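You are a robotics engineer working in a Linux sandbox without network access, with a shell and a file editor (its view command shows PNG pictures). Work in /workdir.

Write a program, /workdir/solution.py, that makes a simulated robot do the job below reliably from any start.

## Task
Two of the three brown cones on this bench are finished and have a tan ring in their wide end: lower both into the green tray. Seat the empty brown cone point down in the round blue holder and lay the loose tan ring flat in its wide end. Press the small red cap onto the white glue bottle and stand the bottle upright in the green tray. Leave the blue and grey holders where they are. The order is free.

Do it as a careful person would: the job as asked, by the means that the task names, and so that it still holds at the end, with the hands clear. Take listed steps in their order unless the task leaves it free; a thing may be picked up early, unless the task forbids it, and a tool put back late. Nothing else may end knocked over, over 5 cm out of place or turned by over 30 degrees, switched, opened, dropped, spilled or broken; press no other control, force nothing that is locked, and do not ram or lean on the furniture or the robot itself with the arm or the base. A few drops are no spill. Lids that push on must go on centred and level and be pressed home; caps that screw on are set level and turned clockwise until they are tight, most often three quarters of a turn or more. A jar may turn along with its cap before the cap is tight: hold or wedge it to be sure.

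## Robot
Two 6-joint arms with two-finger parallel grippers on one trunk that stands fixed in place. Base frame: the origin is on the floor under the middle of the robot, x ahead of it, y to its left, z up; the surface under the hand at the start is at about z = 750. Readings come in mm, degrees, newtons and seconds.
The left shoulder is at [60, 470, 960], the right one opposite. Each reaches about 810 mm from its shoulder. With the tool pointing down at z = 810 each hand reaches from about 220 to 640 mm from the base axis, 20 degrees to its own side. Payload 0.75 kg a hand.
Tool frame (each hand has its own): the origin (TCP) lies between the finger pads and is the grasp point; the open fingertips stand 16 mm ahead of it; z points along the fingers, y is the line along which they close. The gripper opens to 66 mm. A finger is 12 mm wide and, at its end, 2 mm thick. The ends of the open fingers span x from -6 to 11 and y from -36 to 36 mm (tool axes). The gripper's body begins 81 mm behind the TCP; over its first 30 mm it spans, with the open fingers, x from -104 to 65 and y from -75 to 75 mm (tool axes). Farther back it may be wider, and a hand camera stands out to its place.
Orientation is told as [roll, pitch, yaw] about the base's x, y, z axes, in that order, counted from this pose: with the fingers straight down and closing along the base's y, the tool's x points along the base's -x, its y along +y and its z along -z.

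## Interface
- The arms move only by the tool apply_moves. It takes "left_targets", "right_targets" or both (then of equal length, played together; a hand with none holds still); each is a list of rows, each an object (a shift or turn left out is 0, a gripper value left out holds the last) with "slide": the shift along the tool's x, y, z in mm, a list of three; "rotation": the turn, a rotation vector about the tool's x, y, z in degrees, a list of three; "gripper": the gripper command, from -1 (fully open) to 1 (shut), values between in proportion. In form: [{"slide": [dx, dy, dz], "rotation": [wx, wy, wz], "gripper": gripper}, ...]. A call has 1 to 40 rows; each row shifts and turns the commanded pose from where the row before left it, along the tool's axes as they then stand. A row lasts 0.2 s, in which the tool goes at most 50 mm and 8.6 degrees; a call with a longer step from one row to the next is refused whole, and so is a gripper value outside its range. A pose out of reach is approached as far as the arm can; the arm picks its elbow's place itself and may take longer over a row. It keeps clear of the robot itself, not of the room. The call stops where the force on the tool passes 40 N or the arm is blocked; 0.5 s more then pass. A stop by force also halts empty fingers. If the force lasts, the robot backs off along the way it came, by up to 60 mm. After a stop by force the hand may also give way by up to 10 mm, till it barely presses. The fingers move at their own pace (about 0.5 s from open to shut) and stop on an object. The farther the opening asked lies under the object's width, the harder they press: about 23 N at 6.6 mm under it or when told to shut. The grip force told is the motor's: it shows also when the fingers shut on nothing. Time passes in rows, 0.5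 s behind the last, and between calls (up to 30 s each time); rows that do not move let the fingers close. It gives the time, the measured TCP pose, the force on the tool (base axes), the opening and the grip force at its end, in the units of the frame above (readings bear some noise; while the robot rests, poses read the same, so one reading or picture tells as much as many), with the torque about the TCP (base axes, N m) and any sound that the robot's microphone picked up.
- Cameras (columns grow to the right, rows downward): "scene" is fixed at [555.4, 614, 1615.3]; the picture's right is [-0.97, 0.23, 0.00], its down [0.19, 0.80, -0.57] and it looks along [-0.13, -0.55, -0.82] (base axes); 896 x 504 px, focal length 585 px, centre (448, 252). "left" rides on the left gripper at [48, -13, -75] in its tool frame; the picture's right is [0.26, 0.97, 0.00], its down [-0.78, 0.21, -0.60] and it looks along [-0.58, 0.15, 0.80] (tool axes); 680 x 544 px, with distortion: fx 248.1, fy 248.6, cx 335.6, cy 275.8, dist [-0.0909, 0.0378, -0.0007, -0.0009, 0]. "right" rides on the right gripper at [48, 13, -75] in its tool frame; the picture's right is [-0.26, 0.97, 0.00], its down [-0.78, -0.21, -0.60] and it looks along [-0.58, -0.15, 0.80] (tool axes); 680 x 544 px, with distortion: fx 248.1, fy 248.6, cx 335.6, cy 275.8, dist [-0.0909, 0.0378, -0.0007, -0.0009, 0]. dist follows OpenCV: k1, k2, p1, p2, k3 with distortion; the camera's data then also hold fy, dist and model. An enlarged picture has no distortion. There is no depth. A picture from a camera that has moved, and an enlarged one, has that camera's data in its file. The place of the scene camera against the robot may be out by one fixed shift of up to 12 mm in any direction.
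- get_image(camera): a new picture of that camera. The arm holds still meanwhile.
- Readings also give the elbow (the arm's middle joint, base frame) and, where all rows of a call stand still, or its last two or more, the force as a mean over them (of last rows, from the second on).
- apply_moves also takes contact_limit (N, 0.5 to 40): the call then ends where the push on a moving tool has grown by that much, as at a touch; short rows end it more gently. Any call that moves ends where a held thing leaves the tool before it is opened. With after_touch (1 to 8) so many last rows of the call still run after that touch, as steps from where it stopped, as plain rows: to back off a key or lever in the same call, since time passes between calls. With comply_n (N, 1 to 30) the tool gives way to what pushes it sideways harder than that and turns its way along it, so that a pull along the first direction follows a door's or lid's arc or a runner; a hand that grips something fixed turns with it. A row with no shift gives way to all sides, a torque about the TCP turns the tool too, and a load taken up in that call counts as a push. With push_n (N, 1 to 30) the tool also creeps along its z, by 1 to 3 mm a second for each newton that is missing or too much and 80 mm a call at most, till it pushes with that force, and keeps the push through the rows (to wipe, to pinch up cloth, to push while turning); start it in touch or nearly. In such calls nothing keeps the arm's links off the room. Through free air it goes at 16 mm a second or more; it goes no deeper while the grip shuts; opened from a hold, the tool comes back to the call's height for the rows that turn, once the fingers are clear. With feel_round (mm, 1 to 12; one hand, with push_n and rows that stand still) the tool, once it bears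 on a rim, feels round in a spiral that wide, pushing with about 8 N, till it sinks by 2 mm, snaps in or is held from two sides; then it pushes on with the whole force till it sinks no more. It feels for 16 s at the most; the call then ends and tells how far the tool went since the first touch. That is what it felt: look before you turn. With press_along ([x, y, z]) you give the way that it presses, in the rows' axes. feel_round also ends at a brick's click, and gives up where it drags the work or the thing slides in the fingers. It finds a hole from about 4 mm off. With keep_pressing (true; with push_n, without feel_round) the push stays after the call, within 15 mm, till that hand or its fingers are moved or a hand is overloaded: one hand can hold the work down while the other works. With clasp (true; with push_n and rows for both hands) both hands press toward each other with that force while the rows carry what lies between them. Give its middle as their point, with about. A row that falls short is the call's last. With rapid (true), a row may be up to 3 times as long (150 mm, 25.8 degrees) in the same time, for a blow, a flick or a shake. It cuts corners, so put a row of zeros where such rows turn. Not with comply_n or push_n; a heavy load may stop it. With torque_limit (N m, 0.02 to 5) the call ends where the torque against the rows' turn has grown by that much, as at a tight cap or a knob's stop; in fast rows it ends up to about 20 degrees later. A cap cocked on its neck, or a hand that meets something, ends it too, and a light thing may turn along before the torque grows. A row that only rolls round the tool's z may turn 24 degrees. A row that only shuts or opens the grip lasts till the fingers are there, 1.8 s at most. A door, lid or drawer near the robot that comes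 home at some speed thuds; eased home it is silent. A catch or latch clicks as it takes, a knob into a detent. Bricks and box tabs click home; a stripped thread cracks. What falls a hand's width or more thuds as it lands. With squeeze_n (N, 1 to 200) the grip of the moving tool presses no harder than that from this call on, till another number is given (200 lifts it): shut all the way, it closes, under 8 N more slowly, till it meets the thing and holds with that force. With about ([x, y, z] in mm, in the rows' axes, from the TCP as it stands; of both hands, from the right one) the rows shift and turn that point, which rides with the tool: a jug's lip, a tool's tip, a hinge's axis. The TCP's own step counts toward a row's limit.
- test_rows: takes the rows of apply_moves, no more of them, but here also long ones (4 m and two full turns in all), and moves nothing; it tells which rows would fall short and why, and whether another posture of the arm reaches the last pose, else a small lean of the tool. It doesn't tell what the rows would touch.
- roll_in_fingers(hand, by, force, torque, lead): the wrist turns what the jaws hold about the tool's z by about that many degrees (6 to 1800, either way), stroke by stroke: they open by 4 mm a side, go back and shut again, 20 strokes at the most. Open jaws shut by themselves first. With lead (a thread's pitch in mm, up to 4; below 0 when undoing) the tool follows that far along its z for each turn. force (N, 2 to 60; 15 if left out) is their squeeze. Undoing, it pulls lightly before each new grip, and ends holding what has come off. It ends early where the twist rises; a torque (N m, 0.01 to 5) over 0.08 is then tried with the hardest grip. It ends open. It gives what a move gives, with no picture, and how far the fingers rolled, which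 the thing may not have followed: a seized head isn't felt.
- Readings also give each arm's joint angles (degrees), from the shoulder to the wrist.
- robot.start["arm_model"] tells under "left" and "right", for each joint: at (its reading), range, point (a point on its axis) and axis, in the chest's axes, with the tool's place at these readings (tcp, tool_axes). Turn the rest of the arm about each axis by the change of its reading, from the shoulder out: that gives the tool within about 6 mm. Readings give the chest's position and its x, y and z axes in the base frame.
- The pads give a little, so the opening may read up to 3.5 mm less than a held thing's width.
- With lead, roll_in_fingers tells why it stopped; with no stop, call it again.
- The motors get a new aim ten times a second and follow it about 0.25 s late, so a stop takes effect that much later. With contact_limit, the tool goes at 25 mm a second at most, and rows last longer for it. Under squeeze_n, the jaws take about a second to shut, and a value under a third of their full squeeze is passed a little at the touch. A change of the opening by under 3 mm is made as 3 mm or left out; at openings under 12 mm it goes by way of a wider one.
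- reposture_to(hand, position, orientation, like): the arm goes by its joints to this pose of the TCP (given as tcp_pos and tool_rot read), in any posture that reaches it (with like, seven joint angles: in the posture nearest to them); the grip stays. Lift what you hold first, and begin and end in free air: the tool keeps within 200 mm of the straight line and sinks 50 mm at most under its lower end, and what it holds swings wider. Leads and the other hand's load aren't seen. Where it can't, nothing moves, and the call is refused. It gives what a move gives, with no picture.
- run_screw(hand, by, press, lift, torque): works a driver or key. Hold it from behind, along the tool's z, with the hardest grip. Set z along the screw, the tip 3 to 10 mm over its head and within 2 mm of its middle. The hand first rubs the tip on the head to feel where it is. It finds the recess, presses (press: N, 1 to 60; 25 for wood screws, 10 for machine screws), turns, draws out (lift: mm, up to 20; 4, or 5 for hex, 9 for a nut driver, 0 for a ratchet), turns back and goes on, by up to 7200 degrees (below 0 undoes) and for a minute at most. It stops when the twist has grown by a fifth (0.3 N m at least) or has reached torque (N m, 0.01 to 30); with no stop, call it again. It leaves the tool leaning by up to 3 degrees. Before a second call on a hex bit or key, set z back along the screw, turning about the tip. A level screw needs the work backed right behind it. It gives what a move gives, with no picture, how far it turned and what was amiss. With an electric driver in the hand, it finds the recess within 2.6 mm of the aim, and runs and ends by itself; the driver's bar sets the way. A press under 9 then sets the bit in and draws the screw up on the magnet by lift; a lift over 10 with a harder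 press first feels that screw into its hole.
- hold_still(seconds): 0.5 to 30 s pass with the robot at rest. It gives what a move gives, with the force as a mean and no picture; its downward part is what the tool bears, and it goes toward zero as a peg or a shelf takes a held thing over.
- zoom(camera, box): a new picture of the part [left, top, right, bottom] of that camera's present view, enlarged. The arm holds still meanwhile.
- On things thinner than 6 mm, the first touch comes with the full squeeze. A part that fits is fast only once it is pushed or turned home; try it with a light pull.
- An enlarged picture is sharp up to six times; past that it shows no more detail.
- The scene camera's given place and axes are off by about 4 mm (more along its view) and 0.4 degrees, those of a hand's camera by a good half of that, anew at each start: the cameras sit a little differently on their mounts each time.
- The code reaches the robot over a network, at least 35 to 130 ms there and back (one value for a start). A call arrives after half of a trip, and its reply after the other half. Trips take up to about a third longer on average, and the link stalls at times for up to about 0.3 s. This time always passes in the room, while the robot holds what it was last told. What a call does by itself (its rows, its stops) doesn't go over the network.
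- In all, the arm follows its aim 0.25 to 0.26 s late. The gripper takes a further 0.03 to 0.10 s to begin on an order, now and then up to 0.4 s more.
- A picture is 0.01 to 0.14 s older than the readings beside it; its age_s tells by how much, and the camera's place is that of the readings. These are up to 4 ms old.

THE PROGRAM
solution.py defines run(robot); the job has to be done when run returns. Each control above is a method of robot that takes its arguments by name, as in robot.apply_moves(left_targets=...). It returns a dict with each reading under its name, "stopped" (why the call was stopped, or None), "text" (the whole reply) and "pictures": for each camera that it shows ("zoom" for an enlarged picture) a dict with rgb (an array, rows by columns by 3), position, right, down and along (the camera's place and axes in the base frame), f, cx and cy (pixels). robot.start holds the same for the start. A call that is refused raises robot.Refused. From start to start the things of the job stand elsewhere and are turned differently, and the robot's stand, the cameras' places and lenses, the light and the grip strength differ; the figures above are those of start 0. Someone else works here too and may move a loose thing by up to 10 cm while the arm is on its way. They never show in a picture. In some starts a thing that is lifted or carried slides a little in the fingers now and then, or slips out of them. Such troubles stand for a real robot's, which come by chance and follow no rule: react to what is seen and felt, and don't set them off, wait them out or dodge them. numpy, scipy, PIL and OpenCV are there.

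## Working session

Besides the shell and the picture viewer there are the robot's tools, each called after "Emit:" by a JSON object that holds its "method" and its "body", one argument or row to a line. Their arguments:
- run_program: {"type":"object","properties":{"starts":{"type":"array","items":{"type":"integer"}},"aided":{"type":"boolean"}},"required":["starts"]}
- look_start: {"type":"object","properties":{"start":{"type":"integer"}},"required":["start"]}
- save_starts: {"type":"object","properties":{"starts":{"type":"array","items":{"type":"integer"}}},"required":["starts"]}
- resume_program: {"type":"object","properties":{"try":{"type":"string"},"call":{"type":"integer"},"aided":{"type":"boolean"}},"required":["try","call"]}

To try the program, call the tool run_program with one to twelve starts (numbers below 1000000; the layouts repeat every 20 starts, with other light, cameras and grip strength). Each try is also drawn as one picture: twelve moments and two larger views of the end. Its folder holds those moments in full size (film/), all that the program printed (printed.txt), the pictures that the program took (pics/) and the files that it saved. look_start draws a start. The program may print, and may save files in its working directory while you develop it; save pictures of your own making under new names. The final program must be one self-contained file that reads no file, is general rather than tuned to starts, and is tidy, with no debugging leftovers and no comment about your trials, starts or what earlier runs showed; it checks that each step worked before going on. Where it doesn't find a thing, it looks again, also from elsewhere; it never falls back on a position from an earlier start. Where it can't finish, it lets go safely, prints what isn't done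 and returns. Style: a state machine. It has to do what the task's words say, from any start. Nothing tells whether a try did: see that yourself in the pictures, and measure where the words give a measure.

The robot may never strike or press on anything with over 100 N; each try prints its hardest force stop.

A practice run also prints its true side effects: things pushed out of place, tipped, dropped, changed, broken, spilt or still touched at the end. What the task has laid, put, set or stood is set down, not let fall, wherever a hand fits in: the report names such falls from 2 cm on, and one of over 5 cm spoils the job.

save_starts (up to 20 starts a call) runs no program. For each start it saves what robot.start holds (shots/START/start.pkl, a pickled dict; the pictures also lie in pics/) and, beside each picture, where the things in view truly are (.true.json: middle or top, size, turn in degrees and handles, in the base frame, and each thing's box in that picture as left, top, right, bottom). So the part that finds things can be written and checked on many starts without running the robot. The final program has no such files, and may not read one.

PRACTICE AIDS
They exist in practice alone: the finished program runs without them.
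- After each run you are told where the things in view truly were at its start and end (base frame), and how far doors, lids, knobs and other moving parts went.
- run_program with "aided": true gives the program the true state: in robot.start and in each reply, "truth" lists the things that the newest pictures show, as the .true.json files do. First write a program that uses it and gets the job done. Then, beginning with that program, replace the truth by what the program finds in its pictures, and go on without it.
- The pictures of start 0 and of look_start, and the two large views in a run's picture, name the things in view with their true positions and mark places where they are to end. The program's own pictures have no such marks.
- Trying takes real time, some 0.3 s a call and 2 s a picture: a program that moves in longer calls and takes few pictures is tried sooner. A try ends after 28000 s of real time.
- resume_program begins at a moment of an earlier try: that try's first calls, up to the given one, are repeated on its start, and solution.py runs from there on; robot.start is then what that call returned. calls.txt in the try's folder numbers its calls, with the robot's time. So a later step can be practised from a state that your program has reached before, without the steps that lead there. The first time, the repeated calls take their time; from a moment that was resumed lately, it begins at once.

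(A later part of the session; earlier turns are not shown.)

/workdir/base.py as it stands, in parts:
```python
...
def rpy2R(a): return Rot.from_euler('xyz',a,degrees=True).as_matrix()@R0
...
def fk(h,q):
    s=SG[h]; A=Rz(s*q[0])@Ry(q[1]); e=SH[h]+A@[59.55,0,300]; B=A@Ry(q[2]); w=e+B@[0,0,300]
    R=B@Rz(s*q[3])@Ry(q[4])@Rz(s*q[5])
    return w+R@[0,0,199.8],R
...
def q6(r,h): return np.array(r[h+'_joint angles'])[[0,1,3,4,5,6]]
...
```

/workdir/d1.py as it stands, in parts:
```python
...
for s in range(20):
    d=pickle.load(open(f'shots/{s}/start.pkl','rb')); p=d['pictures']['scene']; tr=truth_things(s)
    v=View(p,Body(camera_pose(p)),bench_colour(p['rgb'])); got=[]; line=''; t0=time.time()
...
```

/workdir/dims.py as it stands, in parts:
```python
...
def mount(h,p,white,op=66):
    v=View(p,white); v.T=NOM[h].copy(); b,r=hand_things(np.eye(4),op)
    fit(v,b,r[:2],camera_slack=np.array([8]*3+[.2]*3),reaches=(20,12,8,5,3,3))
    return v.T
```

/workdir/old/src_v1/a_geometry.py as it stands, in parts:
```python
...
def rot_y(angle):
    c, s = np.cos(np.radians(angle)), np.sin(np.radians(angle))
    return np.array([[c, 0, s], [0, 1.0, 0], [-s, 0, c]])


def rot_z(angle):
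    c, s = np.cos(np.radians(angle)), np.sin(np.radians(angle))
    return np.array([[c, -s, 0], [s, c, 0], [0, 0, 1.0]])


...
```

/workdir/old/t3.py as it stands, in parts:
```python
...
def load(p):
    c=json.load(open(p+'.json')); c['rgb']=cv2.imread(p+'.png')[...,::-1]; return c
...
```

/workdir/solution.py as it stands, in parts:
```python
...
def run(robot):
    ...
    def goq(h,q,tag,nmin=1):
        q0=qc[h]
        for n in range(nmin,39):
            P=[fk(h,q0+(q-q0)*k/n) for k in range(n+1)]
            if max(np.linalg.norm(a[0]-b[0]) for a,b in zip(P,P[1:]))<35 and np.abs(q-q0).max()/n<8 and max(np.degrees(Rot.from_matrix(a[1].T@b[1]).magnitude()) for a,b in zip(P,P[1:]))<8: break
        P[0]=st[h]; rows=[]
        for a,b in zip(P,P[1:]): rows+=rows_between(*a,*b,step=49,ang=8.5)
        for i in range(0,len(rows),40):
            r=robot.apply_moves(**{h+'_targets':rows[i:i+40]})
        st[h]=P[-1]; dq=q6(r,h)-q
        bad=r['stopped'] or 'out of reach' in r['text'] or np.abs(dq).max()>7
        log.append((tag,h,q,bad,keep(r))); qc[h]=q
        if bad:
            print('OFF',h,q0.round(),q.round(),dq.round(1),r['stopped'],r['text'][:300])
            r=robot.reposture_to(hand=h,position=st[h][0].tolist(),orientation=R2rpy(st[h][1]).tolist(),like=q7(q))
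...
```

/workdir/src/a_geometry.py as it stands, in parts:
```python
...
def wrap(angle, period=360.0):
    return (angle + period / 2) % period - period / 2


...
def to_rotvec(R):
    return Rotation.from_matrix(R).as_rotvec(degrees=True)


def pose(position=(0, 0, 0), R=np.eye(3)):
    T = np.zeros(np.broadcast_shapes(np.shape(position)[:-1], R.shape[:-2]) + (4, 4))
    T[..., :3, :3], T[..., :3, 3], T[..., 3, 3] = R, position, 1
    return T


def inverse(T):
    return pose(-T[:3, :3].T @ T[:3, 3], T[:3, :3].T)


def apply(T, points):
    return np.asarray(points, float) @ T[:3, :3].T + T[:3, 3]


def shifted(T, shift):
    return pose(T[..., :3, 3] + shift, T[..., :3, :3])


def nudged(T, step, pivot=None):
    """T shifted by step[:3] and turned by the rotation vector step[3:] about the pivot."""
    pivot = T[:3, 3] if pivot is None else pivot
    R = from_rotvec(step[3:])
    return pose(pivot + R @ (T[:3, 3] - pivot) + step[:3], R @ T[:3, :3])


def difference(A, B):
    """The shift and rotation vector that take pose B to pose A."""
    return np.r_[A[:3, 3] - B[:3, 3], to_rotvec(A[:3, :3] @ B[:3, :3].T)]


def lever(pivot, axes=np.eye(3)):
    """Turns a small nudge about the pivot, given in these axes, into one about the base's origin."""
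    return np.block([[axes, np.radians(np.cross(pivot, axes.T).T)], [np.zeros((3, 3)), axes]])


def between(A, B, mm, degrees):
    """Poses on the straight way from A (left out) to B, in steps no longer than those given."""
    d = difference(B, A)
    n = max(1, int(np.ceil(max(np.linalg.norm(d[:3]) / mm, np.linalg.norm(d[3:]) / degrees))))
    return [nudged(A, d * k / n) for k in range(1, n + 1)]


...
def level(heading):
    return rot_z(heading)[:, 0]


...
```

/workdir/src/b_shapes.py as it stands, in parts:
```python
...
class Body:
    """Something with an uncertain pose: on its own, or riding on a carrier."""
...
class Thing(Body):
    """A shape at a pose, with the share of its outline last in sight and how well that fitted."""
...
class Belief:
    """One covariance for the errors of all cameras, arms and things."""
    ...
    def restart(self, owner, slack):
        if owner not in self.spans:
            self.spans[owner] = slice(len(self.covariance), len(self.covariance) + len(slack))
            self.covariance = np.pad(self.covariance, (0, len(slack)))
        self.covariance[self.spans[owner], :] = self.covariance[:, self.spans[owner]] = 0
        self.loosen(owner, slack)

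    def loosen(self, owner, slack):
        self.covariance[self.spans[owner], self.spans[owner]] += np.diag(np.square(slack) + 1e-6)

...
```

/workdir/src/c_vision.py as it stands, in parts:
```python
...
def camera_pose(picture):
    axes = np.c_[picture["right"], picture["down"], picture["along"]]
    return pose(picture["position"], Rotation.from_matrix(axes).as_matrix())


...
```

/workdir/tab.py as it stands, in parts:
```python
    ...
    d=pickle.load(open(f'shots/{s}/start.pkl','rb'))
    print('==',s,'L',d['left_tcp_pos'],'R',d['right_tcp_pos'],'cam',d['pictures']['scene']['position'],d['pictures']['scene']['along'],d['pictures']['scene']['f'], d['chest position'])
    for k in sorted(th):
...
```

View /workdir/pics/m.png

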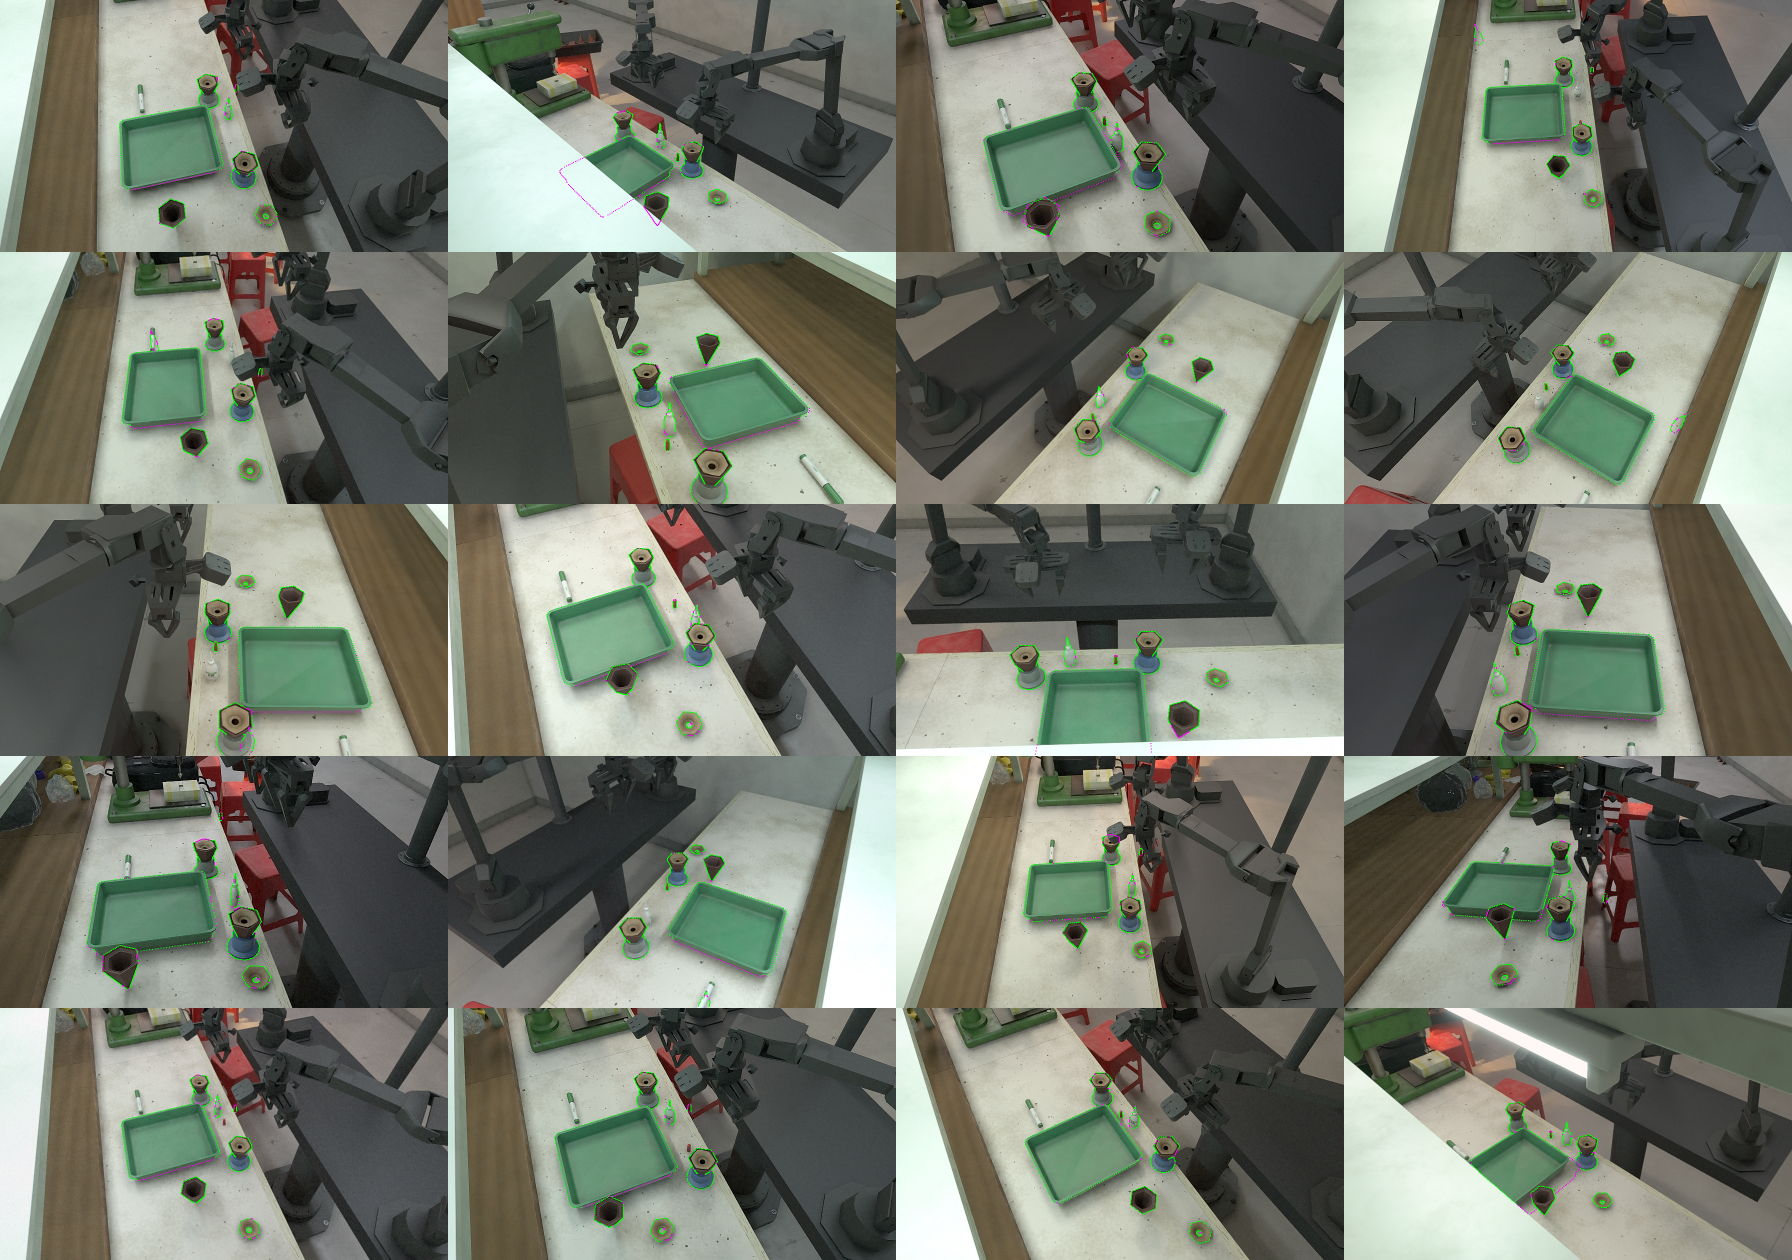

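```bash
cd /workdir; cat > src/d_arm.py <<'EOF'
# ---------------------------------------------------------------- arms
# Joints: waist, shoulder, elbow, forearm roll, wrist pitch, wrist roll.

SHOULDER = np.array([60.0, 470.0, 0.0])
UPPER_ARM = np.array([59.55, 0.0, 300.0])
FOREARM = 300.0
HAND = 199.8
FULLY_OPEN = 66.0
LOWEST_JOINTS = np.array([-110, -80, 42, -165, -98, -166])
HIGHEST_JOINTS = np.array([110, 63, 165, 165, 118, 166])
SINGULAR_PITCH = 12.0
ARM_SLACK = np.array([1.5, 1.0, 1.0, 3.0, 3.0, 3.0, 5.0, 5.0, 4.0])
ARM_DRIFT = np.array([0.1, 0.08, 0.08, 0.3, 0.25, 0.3, 0.3, 0.3, 0.3])
MOUNT_SLACK = np.array([3.0, 3.0, 3.0, 0.25, 0.25, 0.25])


class Trouble(Exception):
    """A step did not go as planned."""


def links(shoulder, q):
    """The poses of upper arm, forearm, wrist and tool."""
    upper = pose(shoulder, rot_z(q[0]) @ rot_y(q[1]))
    fore = upper @ pose(UPPER_ARM, rot_y(q[2]))
    wrist = fore @ pose(FOREARM * UP, rot_z(q[3]) @ rot_y(q[4]))
    return upper, fore, wrist, wrist @ pose(HAND * UP, rot_z(q[5]))


def joint_levers(shoulder, q):
    """The nudge about the base's origin that a degree of each joint gives the tool."""
    upper, fore, wrist, _ = links(shoulder, q)
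    axes = np.array([UP, upper[:3, 1], fore[:3, 1], fore[:3, 2], wrist[:3, 1], wrist[:3, 2]])
    points = np.array([link[:3, 3] for link in (upper, upper, fore, wrist, wrist, wrist)])
    return np.c_[np.radians(np.cross(points, axes)), axes].T


def solutions(shoulder, T):
    """Joints for the tool poses, for both signs of the wrist pitch; NaN where out of reach."""
    way = T[..., :3, 3] - HAND * T[..., :3, 2] - shoulder
    out, length = np.hypot(way[..., 0], way[..., 1]), np.linalg.norm(UPPER_ARM)
    cosine = ((way ** 2).sum(-1) - length ** 2 - FOREARM ** 2) / (2 * length * FOREARM)
    bend = np.arccos(np.where(np.abs(cosine) < 1, cosine, np.nan))
    lean = np.arctan2(out, way[..., 2]) - np.arctan2(FOREARM * np.sin(bend), length + FOREARM * np.cos(bend))
    crank = np.arctan2(UPPER_ARM[0], UPPER_ARM[2])
    arm = np.degrees([np.arctan2(way[..., 1], way[..., 0]), lean - crank, bend + crank])
    W = rot_y(-arm[1] - arm[2]) @ rot_z(-arm[0]) @ T[..., :3, :3]
    return np.array([np.stack([*arm, *np.degrees([np.arctan2(k * W[..., 1, 2], k * W[..., 0, 2]),
                                                  k * np.arccos(np.clip(W[..., 2, 2], -1, 1)),
                                                  np.arctan2(k * W[..., 2, 1], -k * W[..., 2, 0])])], -1)
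                     for k in (1, -1)])


def row(A, B):
    """The row of apply_moves that leads from pose A to pose B."""
    step = inverse(A) @ B
    return {"slide": step[:3, 3].tolist(), "rotation": to_rotvec(step[:3, :3]).tolist()}


class Arm:
    """One arm. q holds the joints as read; T is the true tool pose, as far as pictures tell it."""

    def __init__(self, robot, side, belief):
        self.robot, self.side, self.belief = robot, side, belief
        self.outward = 1 if side == "left" else -1
        self.signs = np.array([-self.outward, 1, 1, -self.outward, 1, -self.outward])
        self.shoulder = robot.start["chest position"] + self.outward * SHOULDER * [self.outward, 1, 1]
        self.errors = np.zeros(9)
        self.extra_lead = np.zeros((3, 6))
        self.q, self.held, self.in_step = None, None, False
        belief.restart(self, ARM_SLACK)
        self.note(robot.start)
        self.command = self.q + self.lead(self.q, 0)
        self.mount = inverse(self.read(self.q)) @ camera_pose(robot.start["pictures"][side])
        self.camera = Body(self.mount, self)
        belief.restart(self.camera, MOUNT_SLACK)

    def read(self, q):
        return links(self.shoulder, q)[3]

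    def true(self, q):
        return shifted(self.read(q + self.errors[:6]), self.errors[6:])

    def solve(self, T):
        """The joint readings at which the tool is truly at the poses, for both wrist postures."""
        return solutions(self.shoulder, shifted(T, -self.errors[6:])) - self.errors[:6]

    def nearest(self, T, q):
        options = self.solve(T)
        options[:, 3::2] = q[3::2] + wrap(options[:, 3::2] - q[3::2])
        if np.isnan(options).any():
            raise Trouble("out of reach")
        return options[np.abs(options - q).sum(1).argmin()]

    def levers(self):
        return {self: np.c_[joint_levers(self.shoulder + self.errors[6:], self.q + self.errors[:6]), np.eye(6, 3)]}

    def correct(self, step):
        self.errors = self.errors + step
        self.T = self.true(self.q)

    def take_pose(self, T, q):
        """Adopts the joints near q that give the tool pose as read, which is finer than they are."""
        J = np.linalg.solve(lever(T[:3, 3]), joint_levers(self.shoulder, q)) * np.repeat([1, 3], 3)[:, None]
        miss = difference(T, self.read(q)) * np.repeat([1, 3], 3)
        q = q + np.linalg.solve(J.T @ J + 0.05 * np.eye(6), J.T @ miss)
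        if self.q is not None:
            self.belief.loosen(self, ARM_DRIFT * np.sqrt(min(np.abs(q - self.q).max() / 30, 2)))
        self.q, self.T = q, self.true(q)

    def note(self, reply):
        R = Rotation.from_euler("xyz", reply[f"{self.side}_tool_rot"], degrees=True).as_matrix()
        joints = np.delete(reply[f"{self.side}_joint angles"], 2) * self.signs
        self.take_pose(pose(reply[f"{self.side}_tcp_pos"], R @ FINGERS_DOWN), joints)
        self.opening = reply[f"{self.side}_opening"]
        self.reply = reply

    def blades(self, opening=None):
        half = (self.opening if opening is None else opening) / 2
        return [Thing("finger", BLADES[side], pose([0, side * half, 0]), self) for side in (1, -1)]

    def behind_blades(self, opening=None):
        half = (self.opening if opening is None else opening) / 2
        return [Thing("knuckle", KNUCKLES[side], pose([0, side * half, 0]), self) for side in (1, -1)] \
            + [Thing("palm", PALM, np.eye(4), self)]

    def hand(self, opening=None):
        return self.blades(opening) + self.behind_blades(opening) + [Thing("wrist", WRIST, np.eye(4), self)]

    def whole(self):
        upper, fore = links(self.shoulder, self.q)[:2]
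        return self.hand() + [Thing("link", LINK, T) for T in (upper @ pose(UPPER_ARM * [0.4, 0, 0]), fore)]

    def lead(self, q, way):
        """How far the command must lie ahead of each joint to move it that way, or to hold it (0)."""
        upper, fore, wrist, tool = (link[:3, 3] @ level(q[0]) / 300 for link in links(np.zeros(3), q))
        on_shoulder = 0.45 * fore + 0.4 * wrist + 0.15 * tool - upper
        on_elbow = 0.65 * wrist + 0.35 * tool - fore
        sag = np.array([0, 1.08 * on_shoulder, 0.4 * on_elbow, 0, 0, 0])
        friction = np.array([0.18, 0.55 + 0.6 * abs(on_shoulder), 0.5, 0.2, 0.35, 0.22])
        return way * friction - sag + self.extra_lead[way, np.arange(6)]

    def call(self, control, **arguments):
        try:
            reply = control(**arguments)
        except self.robot.Refused as refusal:
            raise Trouble(f"refused: {refusal}") from refusal
        self.note(reply)
        if reply["stopped"] or np.abs(self.q - self.command).max() > 15:
            self.command, self.in_step = self.q + self.lead(self.q, 0), False
            raise Trouble(f"stopped: {reply['stopped'] or 'fell short'}")
        return reply

    def send(self, commands, pace, **options):
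        """Moves the command through these joint values, at most pace mm a row."""
        rows, ends = [], []
        previous = self.command
        for command in commands:
            mm, degrees = np.linalg.norm(difference(self.read(command), self.read(previous)).reshape(2, 3), axis=1)
            n = int(max(mm / pace, degrees / 6, np.abs(command - previous).max() / 7)) + 1
            steps = np.linspace(previous, command, n + 1)
            rows += [row(self.read(a), self.read(b)) for a, b in zip(steps, steps[1:])]
            ends += list(steps[1:])
            previous = command
        for first in range(0, len(rows), 40):
            self.command = ends[:first + 40][-1]
            self.call(self.robot.apply_moves, **{f"{self.side}_targets": rows[first:first + 40]}, **options)

    def follow(self, path, learn=True):
        """Takes the joints along the path, one point a row, and leaves them at rest."""
        commands, previous = [], self.q
        total = np.abs(np.diff(np.vstack([self.q, path]), axis=0)).sum(0)
        way = np.zeros(6, int)
        for q in path:
            before, way = way, (np.sign(q - previous) * (total > [0.05, 0.05, 0.07, 0.2, 0.15, 0.4])).astype(int)
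            if (way != before)[:3].any():
                commands.append(previous + self.lead(previous, way))
            commands.append(q + self.lead(q, way))
            previous = q
        self.send(commands + commands[-1:] * 2 + [previous + self.lead(previous, 0)], 45)
        if learn:
            extra = self.extra_lead[way, np.arange(6)] + 0.5 * (previous - self.q) * np.abs(way)
            self.extra_lead[way, np.arange(6)] = np.clip(extra, -0.7, 0.7)

    def line(self, T, pace):
        """The joints on the straight way to the tool pose."""
        path = [self.q]
        for step in between(self.T, T, pace, 5):
            path.append(self.nearest(step, path[-1]))
        return np.array(path[1:])

    def swing(self, start, end, pace):
        """The joints on the straight way in joint space."""
        coarse = np.array([self.read(q)[:3, 3] for q in np.linspace(start, end, 7)])
        length = 6 * np.linalg.norm(np.diff(coarse, axis=0), axis=1).max()
        return np.linspace(start, end, int(max(length / pace, np.abs(end - start).max() / 6)) + 2)[1:]

    def miss(self, T):
        """How far the fingertips are from where they would be at the tool pose."""
        tips = box((4,), (-20, 20), (10,))
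        return np.linalg.norm(apply(T, tips) - apply(self.T, tips), axis=1).max()

    def move(self, T, pace=20, tolerance=np.inf):
        """Goes straight to the tool pose and corrects itself until it is within the tolerance."""
        self.follow(self.line(T, pace))
        for _ in range(4):
            if self.miss(T) <= tolerance:
                break
            self.follow(self.line(T, pace))
        return self.miss(T)

    def reposture(self, q):
        command, before = q + self.lead(q, 0), self.command
        T, self.command = self.read(command), command
        try:
            self.call(self.robot.reposture_to, hand=self.side, position=T[:3, 3].tolist(),
                      orientation=Rotation.from_matrix(T[:3, :3] @ FINGERS_DOWN).as_euler("xyz", degrees=True).tolist(),
                      like=np.insert(command * self.signs, 2, 0).tolist())
        except Trouble:
            self.command = before if self.command is command else self.command
            raise
        self.in_step = True

    def grip(self, opening, **options):
        value = float(np.clip(1 - 2 * opening / FULLY_OPEN, -1, 1))
        self.call(self.robot.apply_moves, **{f"{self.side}_targets": [{"gripper": value}, {}]}, **options)


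EOF
cat > src/e_world.py <<'EOF'
EOF
cat > a1.py <<'EOF'
from lib import *
class R: pass
for s in range(20):
    r=R(); r.start=pickle.load(open(f'shots/{s}/start.pkl','rb')); b=Belief()
    out=[]
    for h in ('left','right'):
        a=Arm(r,h,b); rep=np.delete(r.start[h+'_joint angles'],2)*a.signs
        out+=[(a.q-rep).round(2),a.mount[:3,3].round(1),np.abs(a.nearest(a.T,a.q)-a.q).max().round(5)]
    print(s,r.start['chest position'],*out)
q=a.q; J=a.levers()[a]; 
for k in range(9):
    T0=a.T; e=np.eye(9)[k]*0.01; a.correct(e); d=difference(a.T,T0); a.correct(-e); print(np.abs(lever(T0[:3,3])@d/0.01-J[:,k]).max().round(4),end=' ')
EOF
timeout 100 python a1.py
```

```text
0 [-0.1, -0.2, 960.0] [ 0.01 -0.01  0.05  0.05 -0.01  0.02] [ 48.6 -12.4 -74.9] 0.0 [ 0.03  0.   -0.14 -0.08  0.04  0.12] [ 47.1  11.4 -74.1] 0.0
1 [-0.1, -0.2, 960.1] [-0.04  0.01  0.07  0.09 -0.11 -0.03] [ 47.1 -12.2 -74.9] 0.0 [-0.02  0.04 -0.09 -0.03  0.   -0.02] [ 48.6  12.7 -74.6] 0.0
2 [-0.1, -0.2, 959.9] [ 0.03 -0.01  0.06 -0.   -0.05  0.03] [ 47.3 -12.7 -74.8] 0.0 [-0.05 -0.02 -0.07 -0.02  0.02  0.04] [ 48.2  13.5 -74.5] 0.0
3 [-0.1, -0.0, 960.1] [ 0.01 -0.04  0.09  0.04 -0.08 -0.09] [ 48.6 -12.2 -74.2] 0.0 [ 0.03  0.11 -0.12 -0.04 -0.01  0.11] [ 48.3  11.4 -74.6] 0.0
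4 [0.1, -0.1, 960.1] [ 0.01  0.02  0.01 -0.02  0.03  0.01] [ 47.1 -12.4 -75. ] 0.0 [-0.    0.02 -0.05 -0.04  0.04  0.09] [ 48.6  13.  -74.6] 0.0
5 [0.0, 0.2, 960.1] [-0.    0.12 -0.14  0.06  0.   -0.1 ] [ 47.1 -12.8 -74.6] 0.0 [-0.06 -0.04  0.15 -0.01 -0.07  0.03] [ 47.8  13.7 -74.6] 0.0
6 [0.0, -0.1, 959.8] [ 0.04 -0.   -0.01  0.08  0.03 -0.05] [ 48.2 -12.  -74.5] 0.0 [ 0.06  0.02 -0.04 -0.06 -0.02  0.03] [ 48.3  11.5 -74.5] 0.0
7 [0.0, 0.0, 960.1] [-0.03  0.04 -0.04  0.04  0.06 -0.03] [ 48.6 -12.5 -74.9] 0.0 [ 0.04 -0.04  0.06 -0.05 -0.02  0.14] [ 47.   11.9 -74.8] 0.0
8 [-0.1, -0.1, 960.0] [-0.04 -0.07  0.02  0.06 -0.03 -0.13] [ 47.8 -13.1 -74.7] 0.0 [ 0.07 -0.06  0.14 -0.   -0.14  0.17] [ 46.9  13.4 -74.8] 0.0
9 [-0.1, 0.1, 960.0] [-0.03  0.03 -0.14  0.06  0.03 -0.03] [ 48.1 -11.9 -74.7] 0.0 [-0.03 -0.02  0.03  0.01 -0.01  0.07] [ 47.9  11.6 -74.7] 0.0
10 [-0.2, -0.1, 959.8] [ 0.05 -0.02 -0.01 -0.03  0.02 -0.05] [ 48.3 -13.  -74.6] 0.0 [ 0.06  0.06 -0.07 -0.07 -0.01  0.07] [ 46.7  11.8 -74.3] 0.0
11 [0.1, -0.0, 959.9] [-0.07  0.01 -0.09  0.05 -0.02 -0.06] [ 47.2 -12.7 -75. ] 0.0 [-0.02 -0.06 -0.01 -0.07  0.08  0.07] [ 47.8  13.8 -74.6] 0.0
12 [-0.1, -0.0, 960.1] [-0.06  0.04 -0.07  0.05 -0.01 -0.07] [ 48.4 -12.2 -74.8] 0.0 [-0.06 -0.   -0.01 -0.01 -0.01  0.08] [ 47.1  11.4 -74.5] 0.0
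13 [-0.1, 0.1, 960.0] [-0.06  0.03 -0.1   0.09 -0.04 -0.06] [ 47.  -12.1 -74.9] 0.0 [ 0.08 -0.06  0.03 -0.14  0.01  0.03] [ 49.   13.2 -74. ] 0.0
14 [0.1, 0.0, 960.0] [-0.05  0.02 -0.03  0.11 -0.05 -0.14] [ 47.  -12.2 -74.6] 0.0 [-0.02  0.04 -0.01 -0.03  0.04 -0.02] [ 49.1  13.1 -74.5] 0.0
15 [0.1, -0.0, 960.1] [-0.01 -0.02  0.03  0.   -0.07 -0.01] [ 47.3 -13.2 -74.7] 0.0 [-0.01 -0.03  0.02  0.02 -0.02  0.1 ] [ 47.7  13.5 -74.6] 0.0
16 [0.1, 0.0, 960.1] [-0.04 -0.01 -0.04  0.05 -0.03 -0.04] [ 47.3 -11.8 -74.6] 0.0 [ 0.06 -0.11  0.14 -0.09 -0.12  0.07] [ 48.7  12.4 -74.2] 0.0
17 [0.0, 0.1, 959.8] [ 0.04 -0.   -0.04  0.02 -0.05 -0.06] [ 48.2 -13.2 -74.8] 0.0 [-0.06  0.05 -0.06 -0.06  0.09  0.04] [ 46.9  12.3 -74.5] 0.0
18 [-0.0, -0.2, 960.1] [ 0.05 -0.03  0.01  0.02 -0.02 -0.05] [ 47.1 -12.1 -74.4] 0.0 [-0.01  0.02  0.02 -0.07 -0.01  0.09] [ 48.6  12.7 -74.5] 0.0
19 [0.0, -0.1, 960.0] [-0.04 -0.02  0.02  0.06 -0.08 -0.04] [ 48.5 -12.6 -74.8] 0.0 [ 0.05  0.02  0.01 -0.04 -0.03  0.05] [ 47.   11.6 -74.4] 0.0
0.0005 0.0005 0.0003 0.0003 0.0003 0.0 0.0 0.0 0.0 
```

```bash
cd /workdir; cat > a2.py <<'EOF'
from lib import *
import base
L=pickle.load(open('runs/004_start5/log.pkl','rb'))
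print(len(L),[type(x) for x in L[0]], L[0][0])
last=None
for e in L[:60]:
    for x in e:
        if isinstance(x,dict) and 'left_tcp_pos' in x: last=x
        if isinstance(x,dict) and 'pictures' in x and 'left' in x['pictures'] and last:
            T=pose(last['left_tcp_pos'],base.rpy2R(last['left_tool_rot'])); M=inverse(T)@camera_pose(x['pictures']['left']); print(M[:3,3],to_rotvec(M[:3,:3]))
for s in range(6):
    d=pickle.load(open(f'shots/{s}/start.pkl','rb')); M=inverse(pose(d['left_tcp_pos'],base.rpy2R(d['left_tool_rot'])))@camera_pose(d['pictures']['left']); print(s,M[:3,3],to_rotvec(M[:3,:3]))
for f in sorted(glob.glob('runs/*start5/pics/000_left.json'))+['shots/5/pics/000_left.json']: print(f,json.load(open(f))['position'])
EOF
timeout 100 python a2.py
```

```text
94 [<class 'str'>, <class 'str'>, <class 'tuple'>, <class 'dict'>] go
[ 47.41 -12.98 -74.45] [-31.13 -24.    72.5 ]
[ 47.47 -13.05 -74.54] [-31.07 -23.92  72.51]
[ 46.87 -12.69 -74.55] [-31.11 -24.    72.49]
[ 46.81 -12.69 -74.45] [-31.1  -23.92  72.47]
[ 47.1  -12.86 -74.57] [-31.13 -23.97  72.45]
[ 46.87 -12.88 -74.86] [-31.08 -23.92  72.46]
[ 46.92 -13.2  -74.3 ] [-31.14 -23.92  72.45]
[ 47.39 -12.79 -74.21] [-31.09 -24.23  72.74]
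[ 47.21 -12.63 -74.71] [-31.06 -23.95  72.45]
[ 47.66 -12.61 -74.14] [-31.12 -23.97  72.42]
[ 48.13 -12.48 -73.84] [-31.19 -23.98  72.41]
[ 47.85 -12.52 -74.27] [-31.02 -23.96  72.46]
[ 48.46 -12.38 -74.02] [-31.07 -24.02  72.46]
0 [ 48.58 -12.41 -74.87] [-31.17 -24.01  72.48]
1 [ 47.09 -12.21 -74.88] [-31.01 -23.96  72.42]
2 [ 47.25 -12.75 -74.8 ] [-31.11 -24.02  72.36]
3 [ 48.59 -12.22 -74.18] [-31.06 -24.02  72.44]
4 [ 47.13 -12.37 -75.05] [-31.18 -24.03  72.45]
5 [ 47.13 -12.8  -74.63] [-31.16 -23.92  72.5 ]
runs/002_start5/pics/000_left.json [293.4, 85.0, 1083.0]
runs/003_start5/pics/000_left.json [293.4, 85.0, 1083.0]
runs/004_start5/pics/000_left.json [293.4, 85.0, 1083.0]
runs/005_start5/pics/000_left.json [293.4, 85.0, 1083.0]
shots/5/pics/000_left.json [293.4, 85.0, 1083.0]
```

```bash
cd /workdir; cat > a2.py <<'EOF'
from lib import *
import base
from scipy.optimize import least_squares
for h in ('left','right'):
    A=[];B=[];C=[]
    for s in range(20):
        d=pickle.load(open(f'shots/{s}/start.pkl','rb')); p,R=base.fk(h,base.q6(d,h)); T=pose(p,R)
        M=inverse(T)@camera_pose(d['pictures'][h]); A.append(np.r_[M[:3,3],to_rotvec(M[:3,:3])]); B.append(np.array(d[h+'_tcp_pos'])-p)
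        Tr=pose(d[h+'_tcp_pos'],base.rpy2R(d[h+'_tool_rot'])); M=inverse(Tr)@camera_pose(d['pictures'][h]); C.append(np.r_[M[:3,3],to_rotvec(M[:3,:3])])
    print(h,'cam vs joints',np.mean(A,0),np.std(A,0),'\n tcp vs joints',np.mean(B,0),np.std(B,0),'\n cam vs tcp',np.mean(C,0),np.std(C,0))
    print(np.c_[np.array(C)[:8,:3]-np.mean(C,0)[:3],np.array(A)[:8,:3]-np.mean(A,0)[:3],np.array(B)[:8]])
print(d['text'][:1500])
EOF
timeout 100 python a2.py
```

```text
left cam vs joints [ 47.69 -12.6  -74.74 -31.19 -24.01  72.38] [0.7  0.43 0.3  0.05 0.07 0.07] 
 tcp vs joints [ 0.12 -0.1   0.07] [0.2  0.2  0.24] 
 cam vs tcp [ 47.74 -12.47 -74.72 -31.14 -23.97  72.43] [0.62 0.43 0.2  0.06 0.05 0.05]
[[ 0.84  0.05 -0.15  0.96  0.19  0.07 -0.06  0.06 -0.18]
 [-0.66  0.26 -0.15 -0.54  0.1   0.31  0.02 -0.21 -0.37]
 [-0.49 -0.28 -0.08 -0.54 -0.16  0.25  0.09 -0.01 -0.31]
 [ 0.85  0.24  0.54  0.9   0.46  0.71  0.04  0.16 -0.1 ]
 [-0.61  0.1  -0.33 -0.65  0.17 -0.19  0.02 -0.01 -0.14]
 [-0.61 -0.33  0.09 -1.02 -0.46  0.28  0.51 -0.16 -0.11]
 [ 0.46  0.46  0.23  0.2   0.74  0.41  0.35  0.3  -0.11]
 [ 0.81 -0.02 -0.21  0.92 -0.02 -0.18 -0.06 -0.05 -0.  ]]
right cam vs joints [ 47.84  12.52 -74.49 -25.69 -33.43 100.84] [0.77 0.75 0.32 0.06 0.07 0.07] 
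 tcp vs joints [ 0.07 -0.07  0.04] [0.27 0.24 0.3 ] 
 cam vs tcp [ 47.87  12.51 -74.49 -25.68 -33.36 100.79] [0.76 0.85 0.21 0.05 0.07 0.06]
[[-0.75 -1.12  0.37 -0.66 -1.04 -0.25  0.09  0.06  0.71]
 [ 0.7   0.19 -0.09  0.48  0.1  -0.27  0.31 -0.06  0.21]
 [ 0.33  1.02  0.    0.11  0.67 -0.32  0.3  -0.38  0.35]
 [ 0.45 -1.13 -0.11  0.19 -0.59  0.02  0.31  0.45 -0.11]
 [ 0.7   0.45 -0.15  0.52  0.41 -0.41  0.23 -0.15  0.28]
 [-0.05  1.24 -0.1  -0.28  1.09  0.32  0.22 -0.27 -0.43]
 [ 0.46 -1.02  0.03  0.67 -0.83  0.23 -0.07  0.22 -0.14]
 [-0.91 -0.57 -0.31 -0.62 -0.52 -0.34 -0.24 -0.08  0.06]]
t: 0.0
left_tcp_pos: [328.8, 131.8, 1008.8]
left_tool_rot: [0.6, 0.4, -0.1]
left_force: [-0.3, 0.8, 0.1]
left_torque: [-0.05, 0.0, 0.02]
left_opening: 66.0
left_gripper_force: 0.0
left_joint angles: [51.5, 15.1, 0.0, 79.8, 0.0, 85.9, 51.4]
left_elbow: [145.0, 364.0, 1233.9]
right_tcp_pos: [375.3, -184.9, 1008.6]
right_tool_rot: [-0.5, 0.5, 0.1]
right_force: [-1.5, -1.4, -0.3]
right_torque: [0.06, 0.02, 0.01]
right_opening: 66.0
right_gripper_force: 0.1
right_joint angles: [42.1, 13.7, 0.0, 81.8, 0.0, 85.2, 42.0]
right_elbow: [156.0, -383.0, 1237.1]
chest position: [0.0, -0.1, 960.0]
chest axes: [[1.0, -0.0002, 0.0], [0.0002, 1.0, 0.0], [0.0, 0.0, 1.0]]
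```

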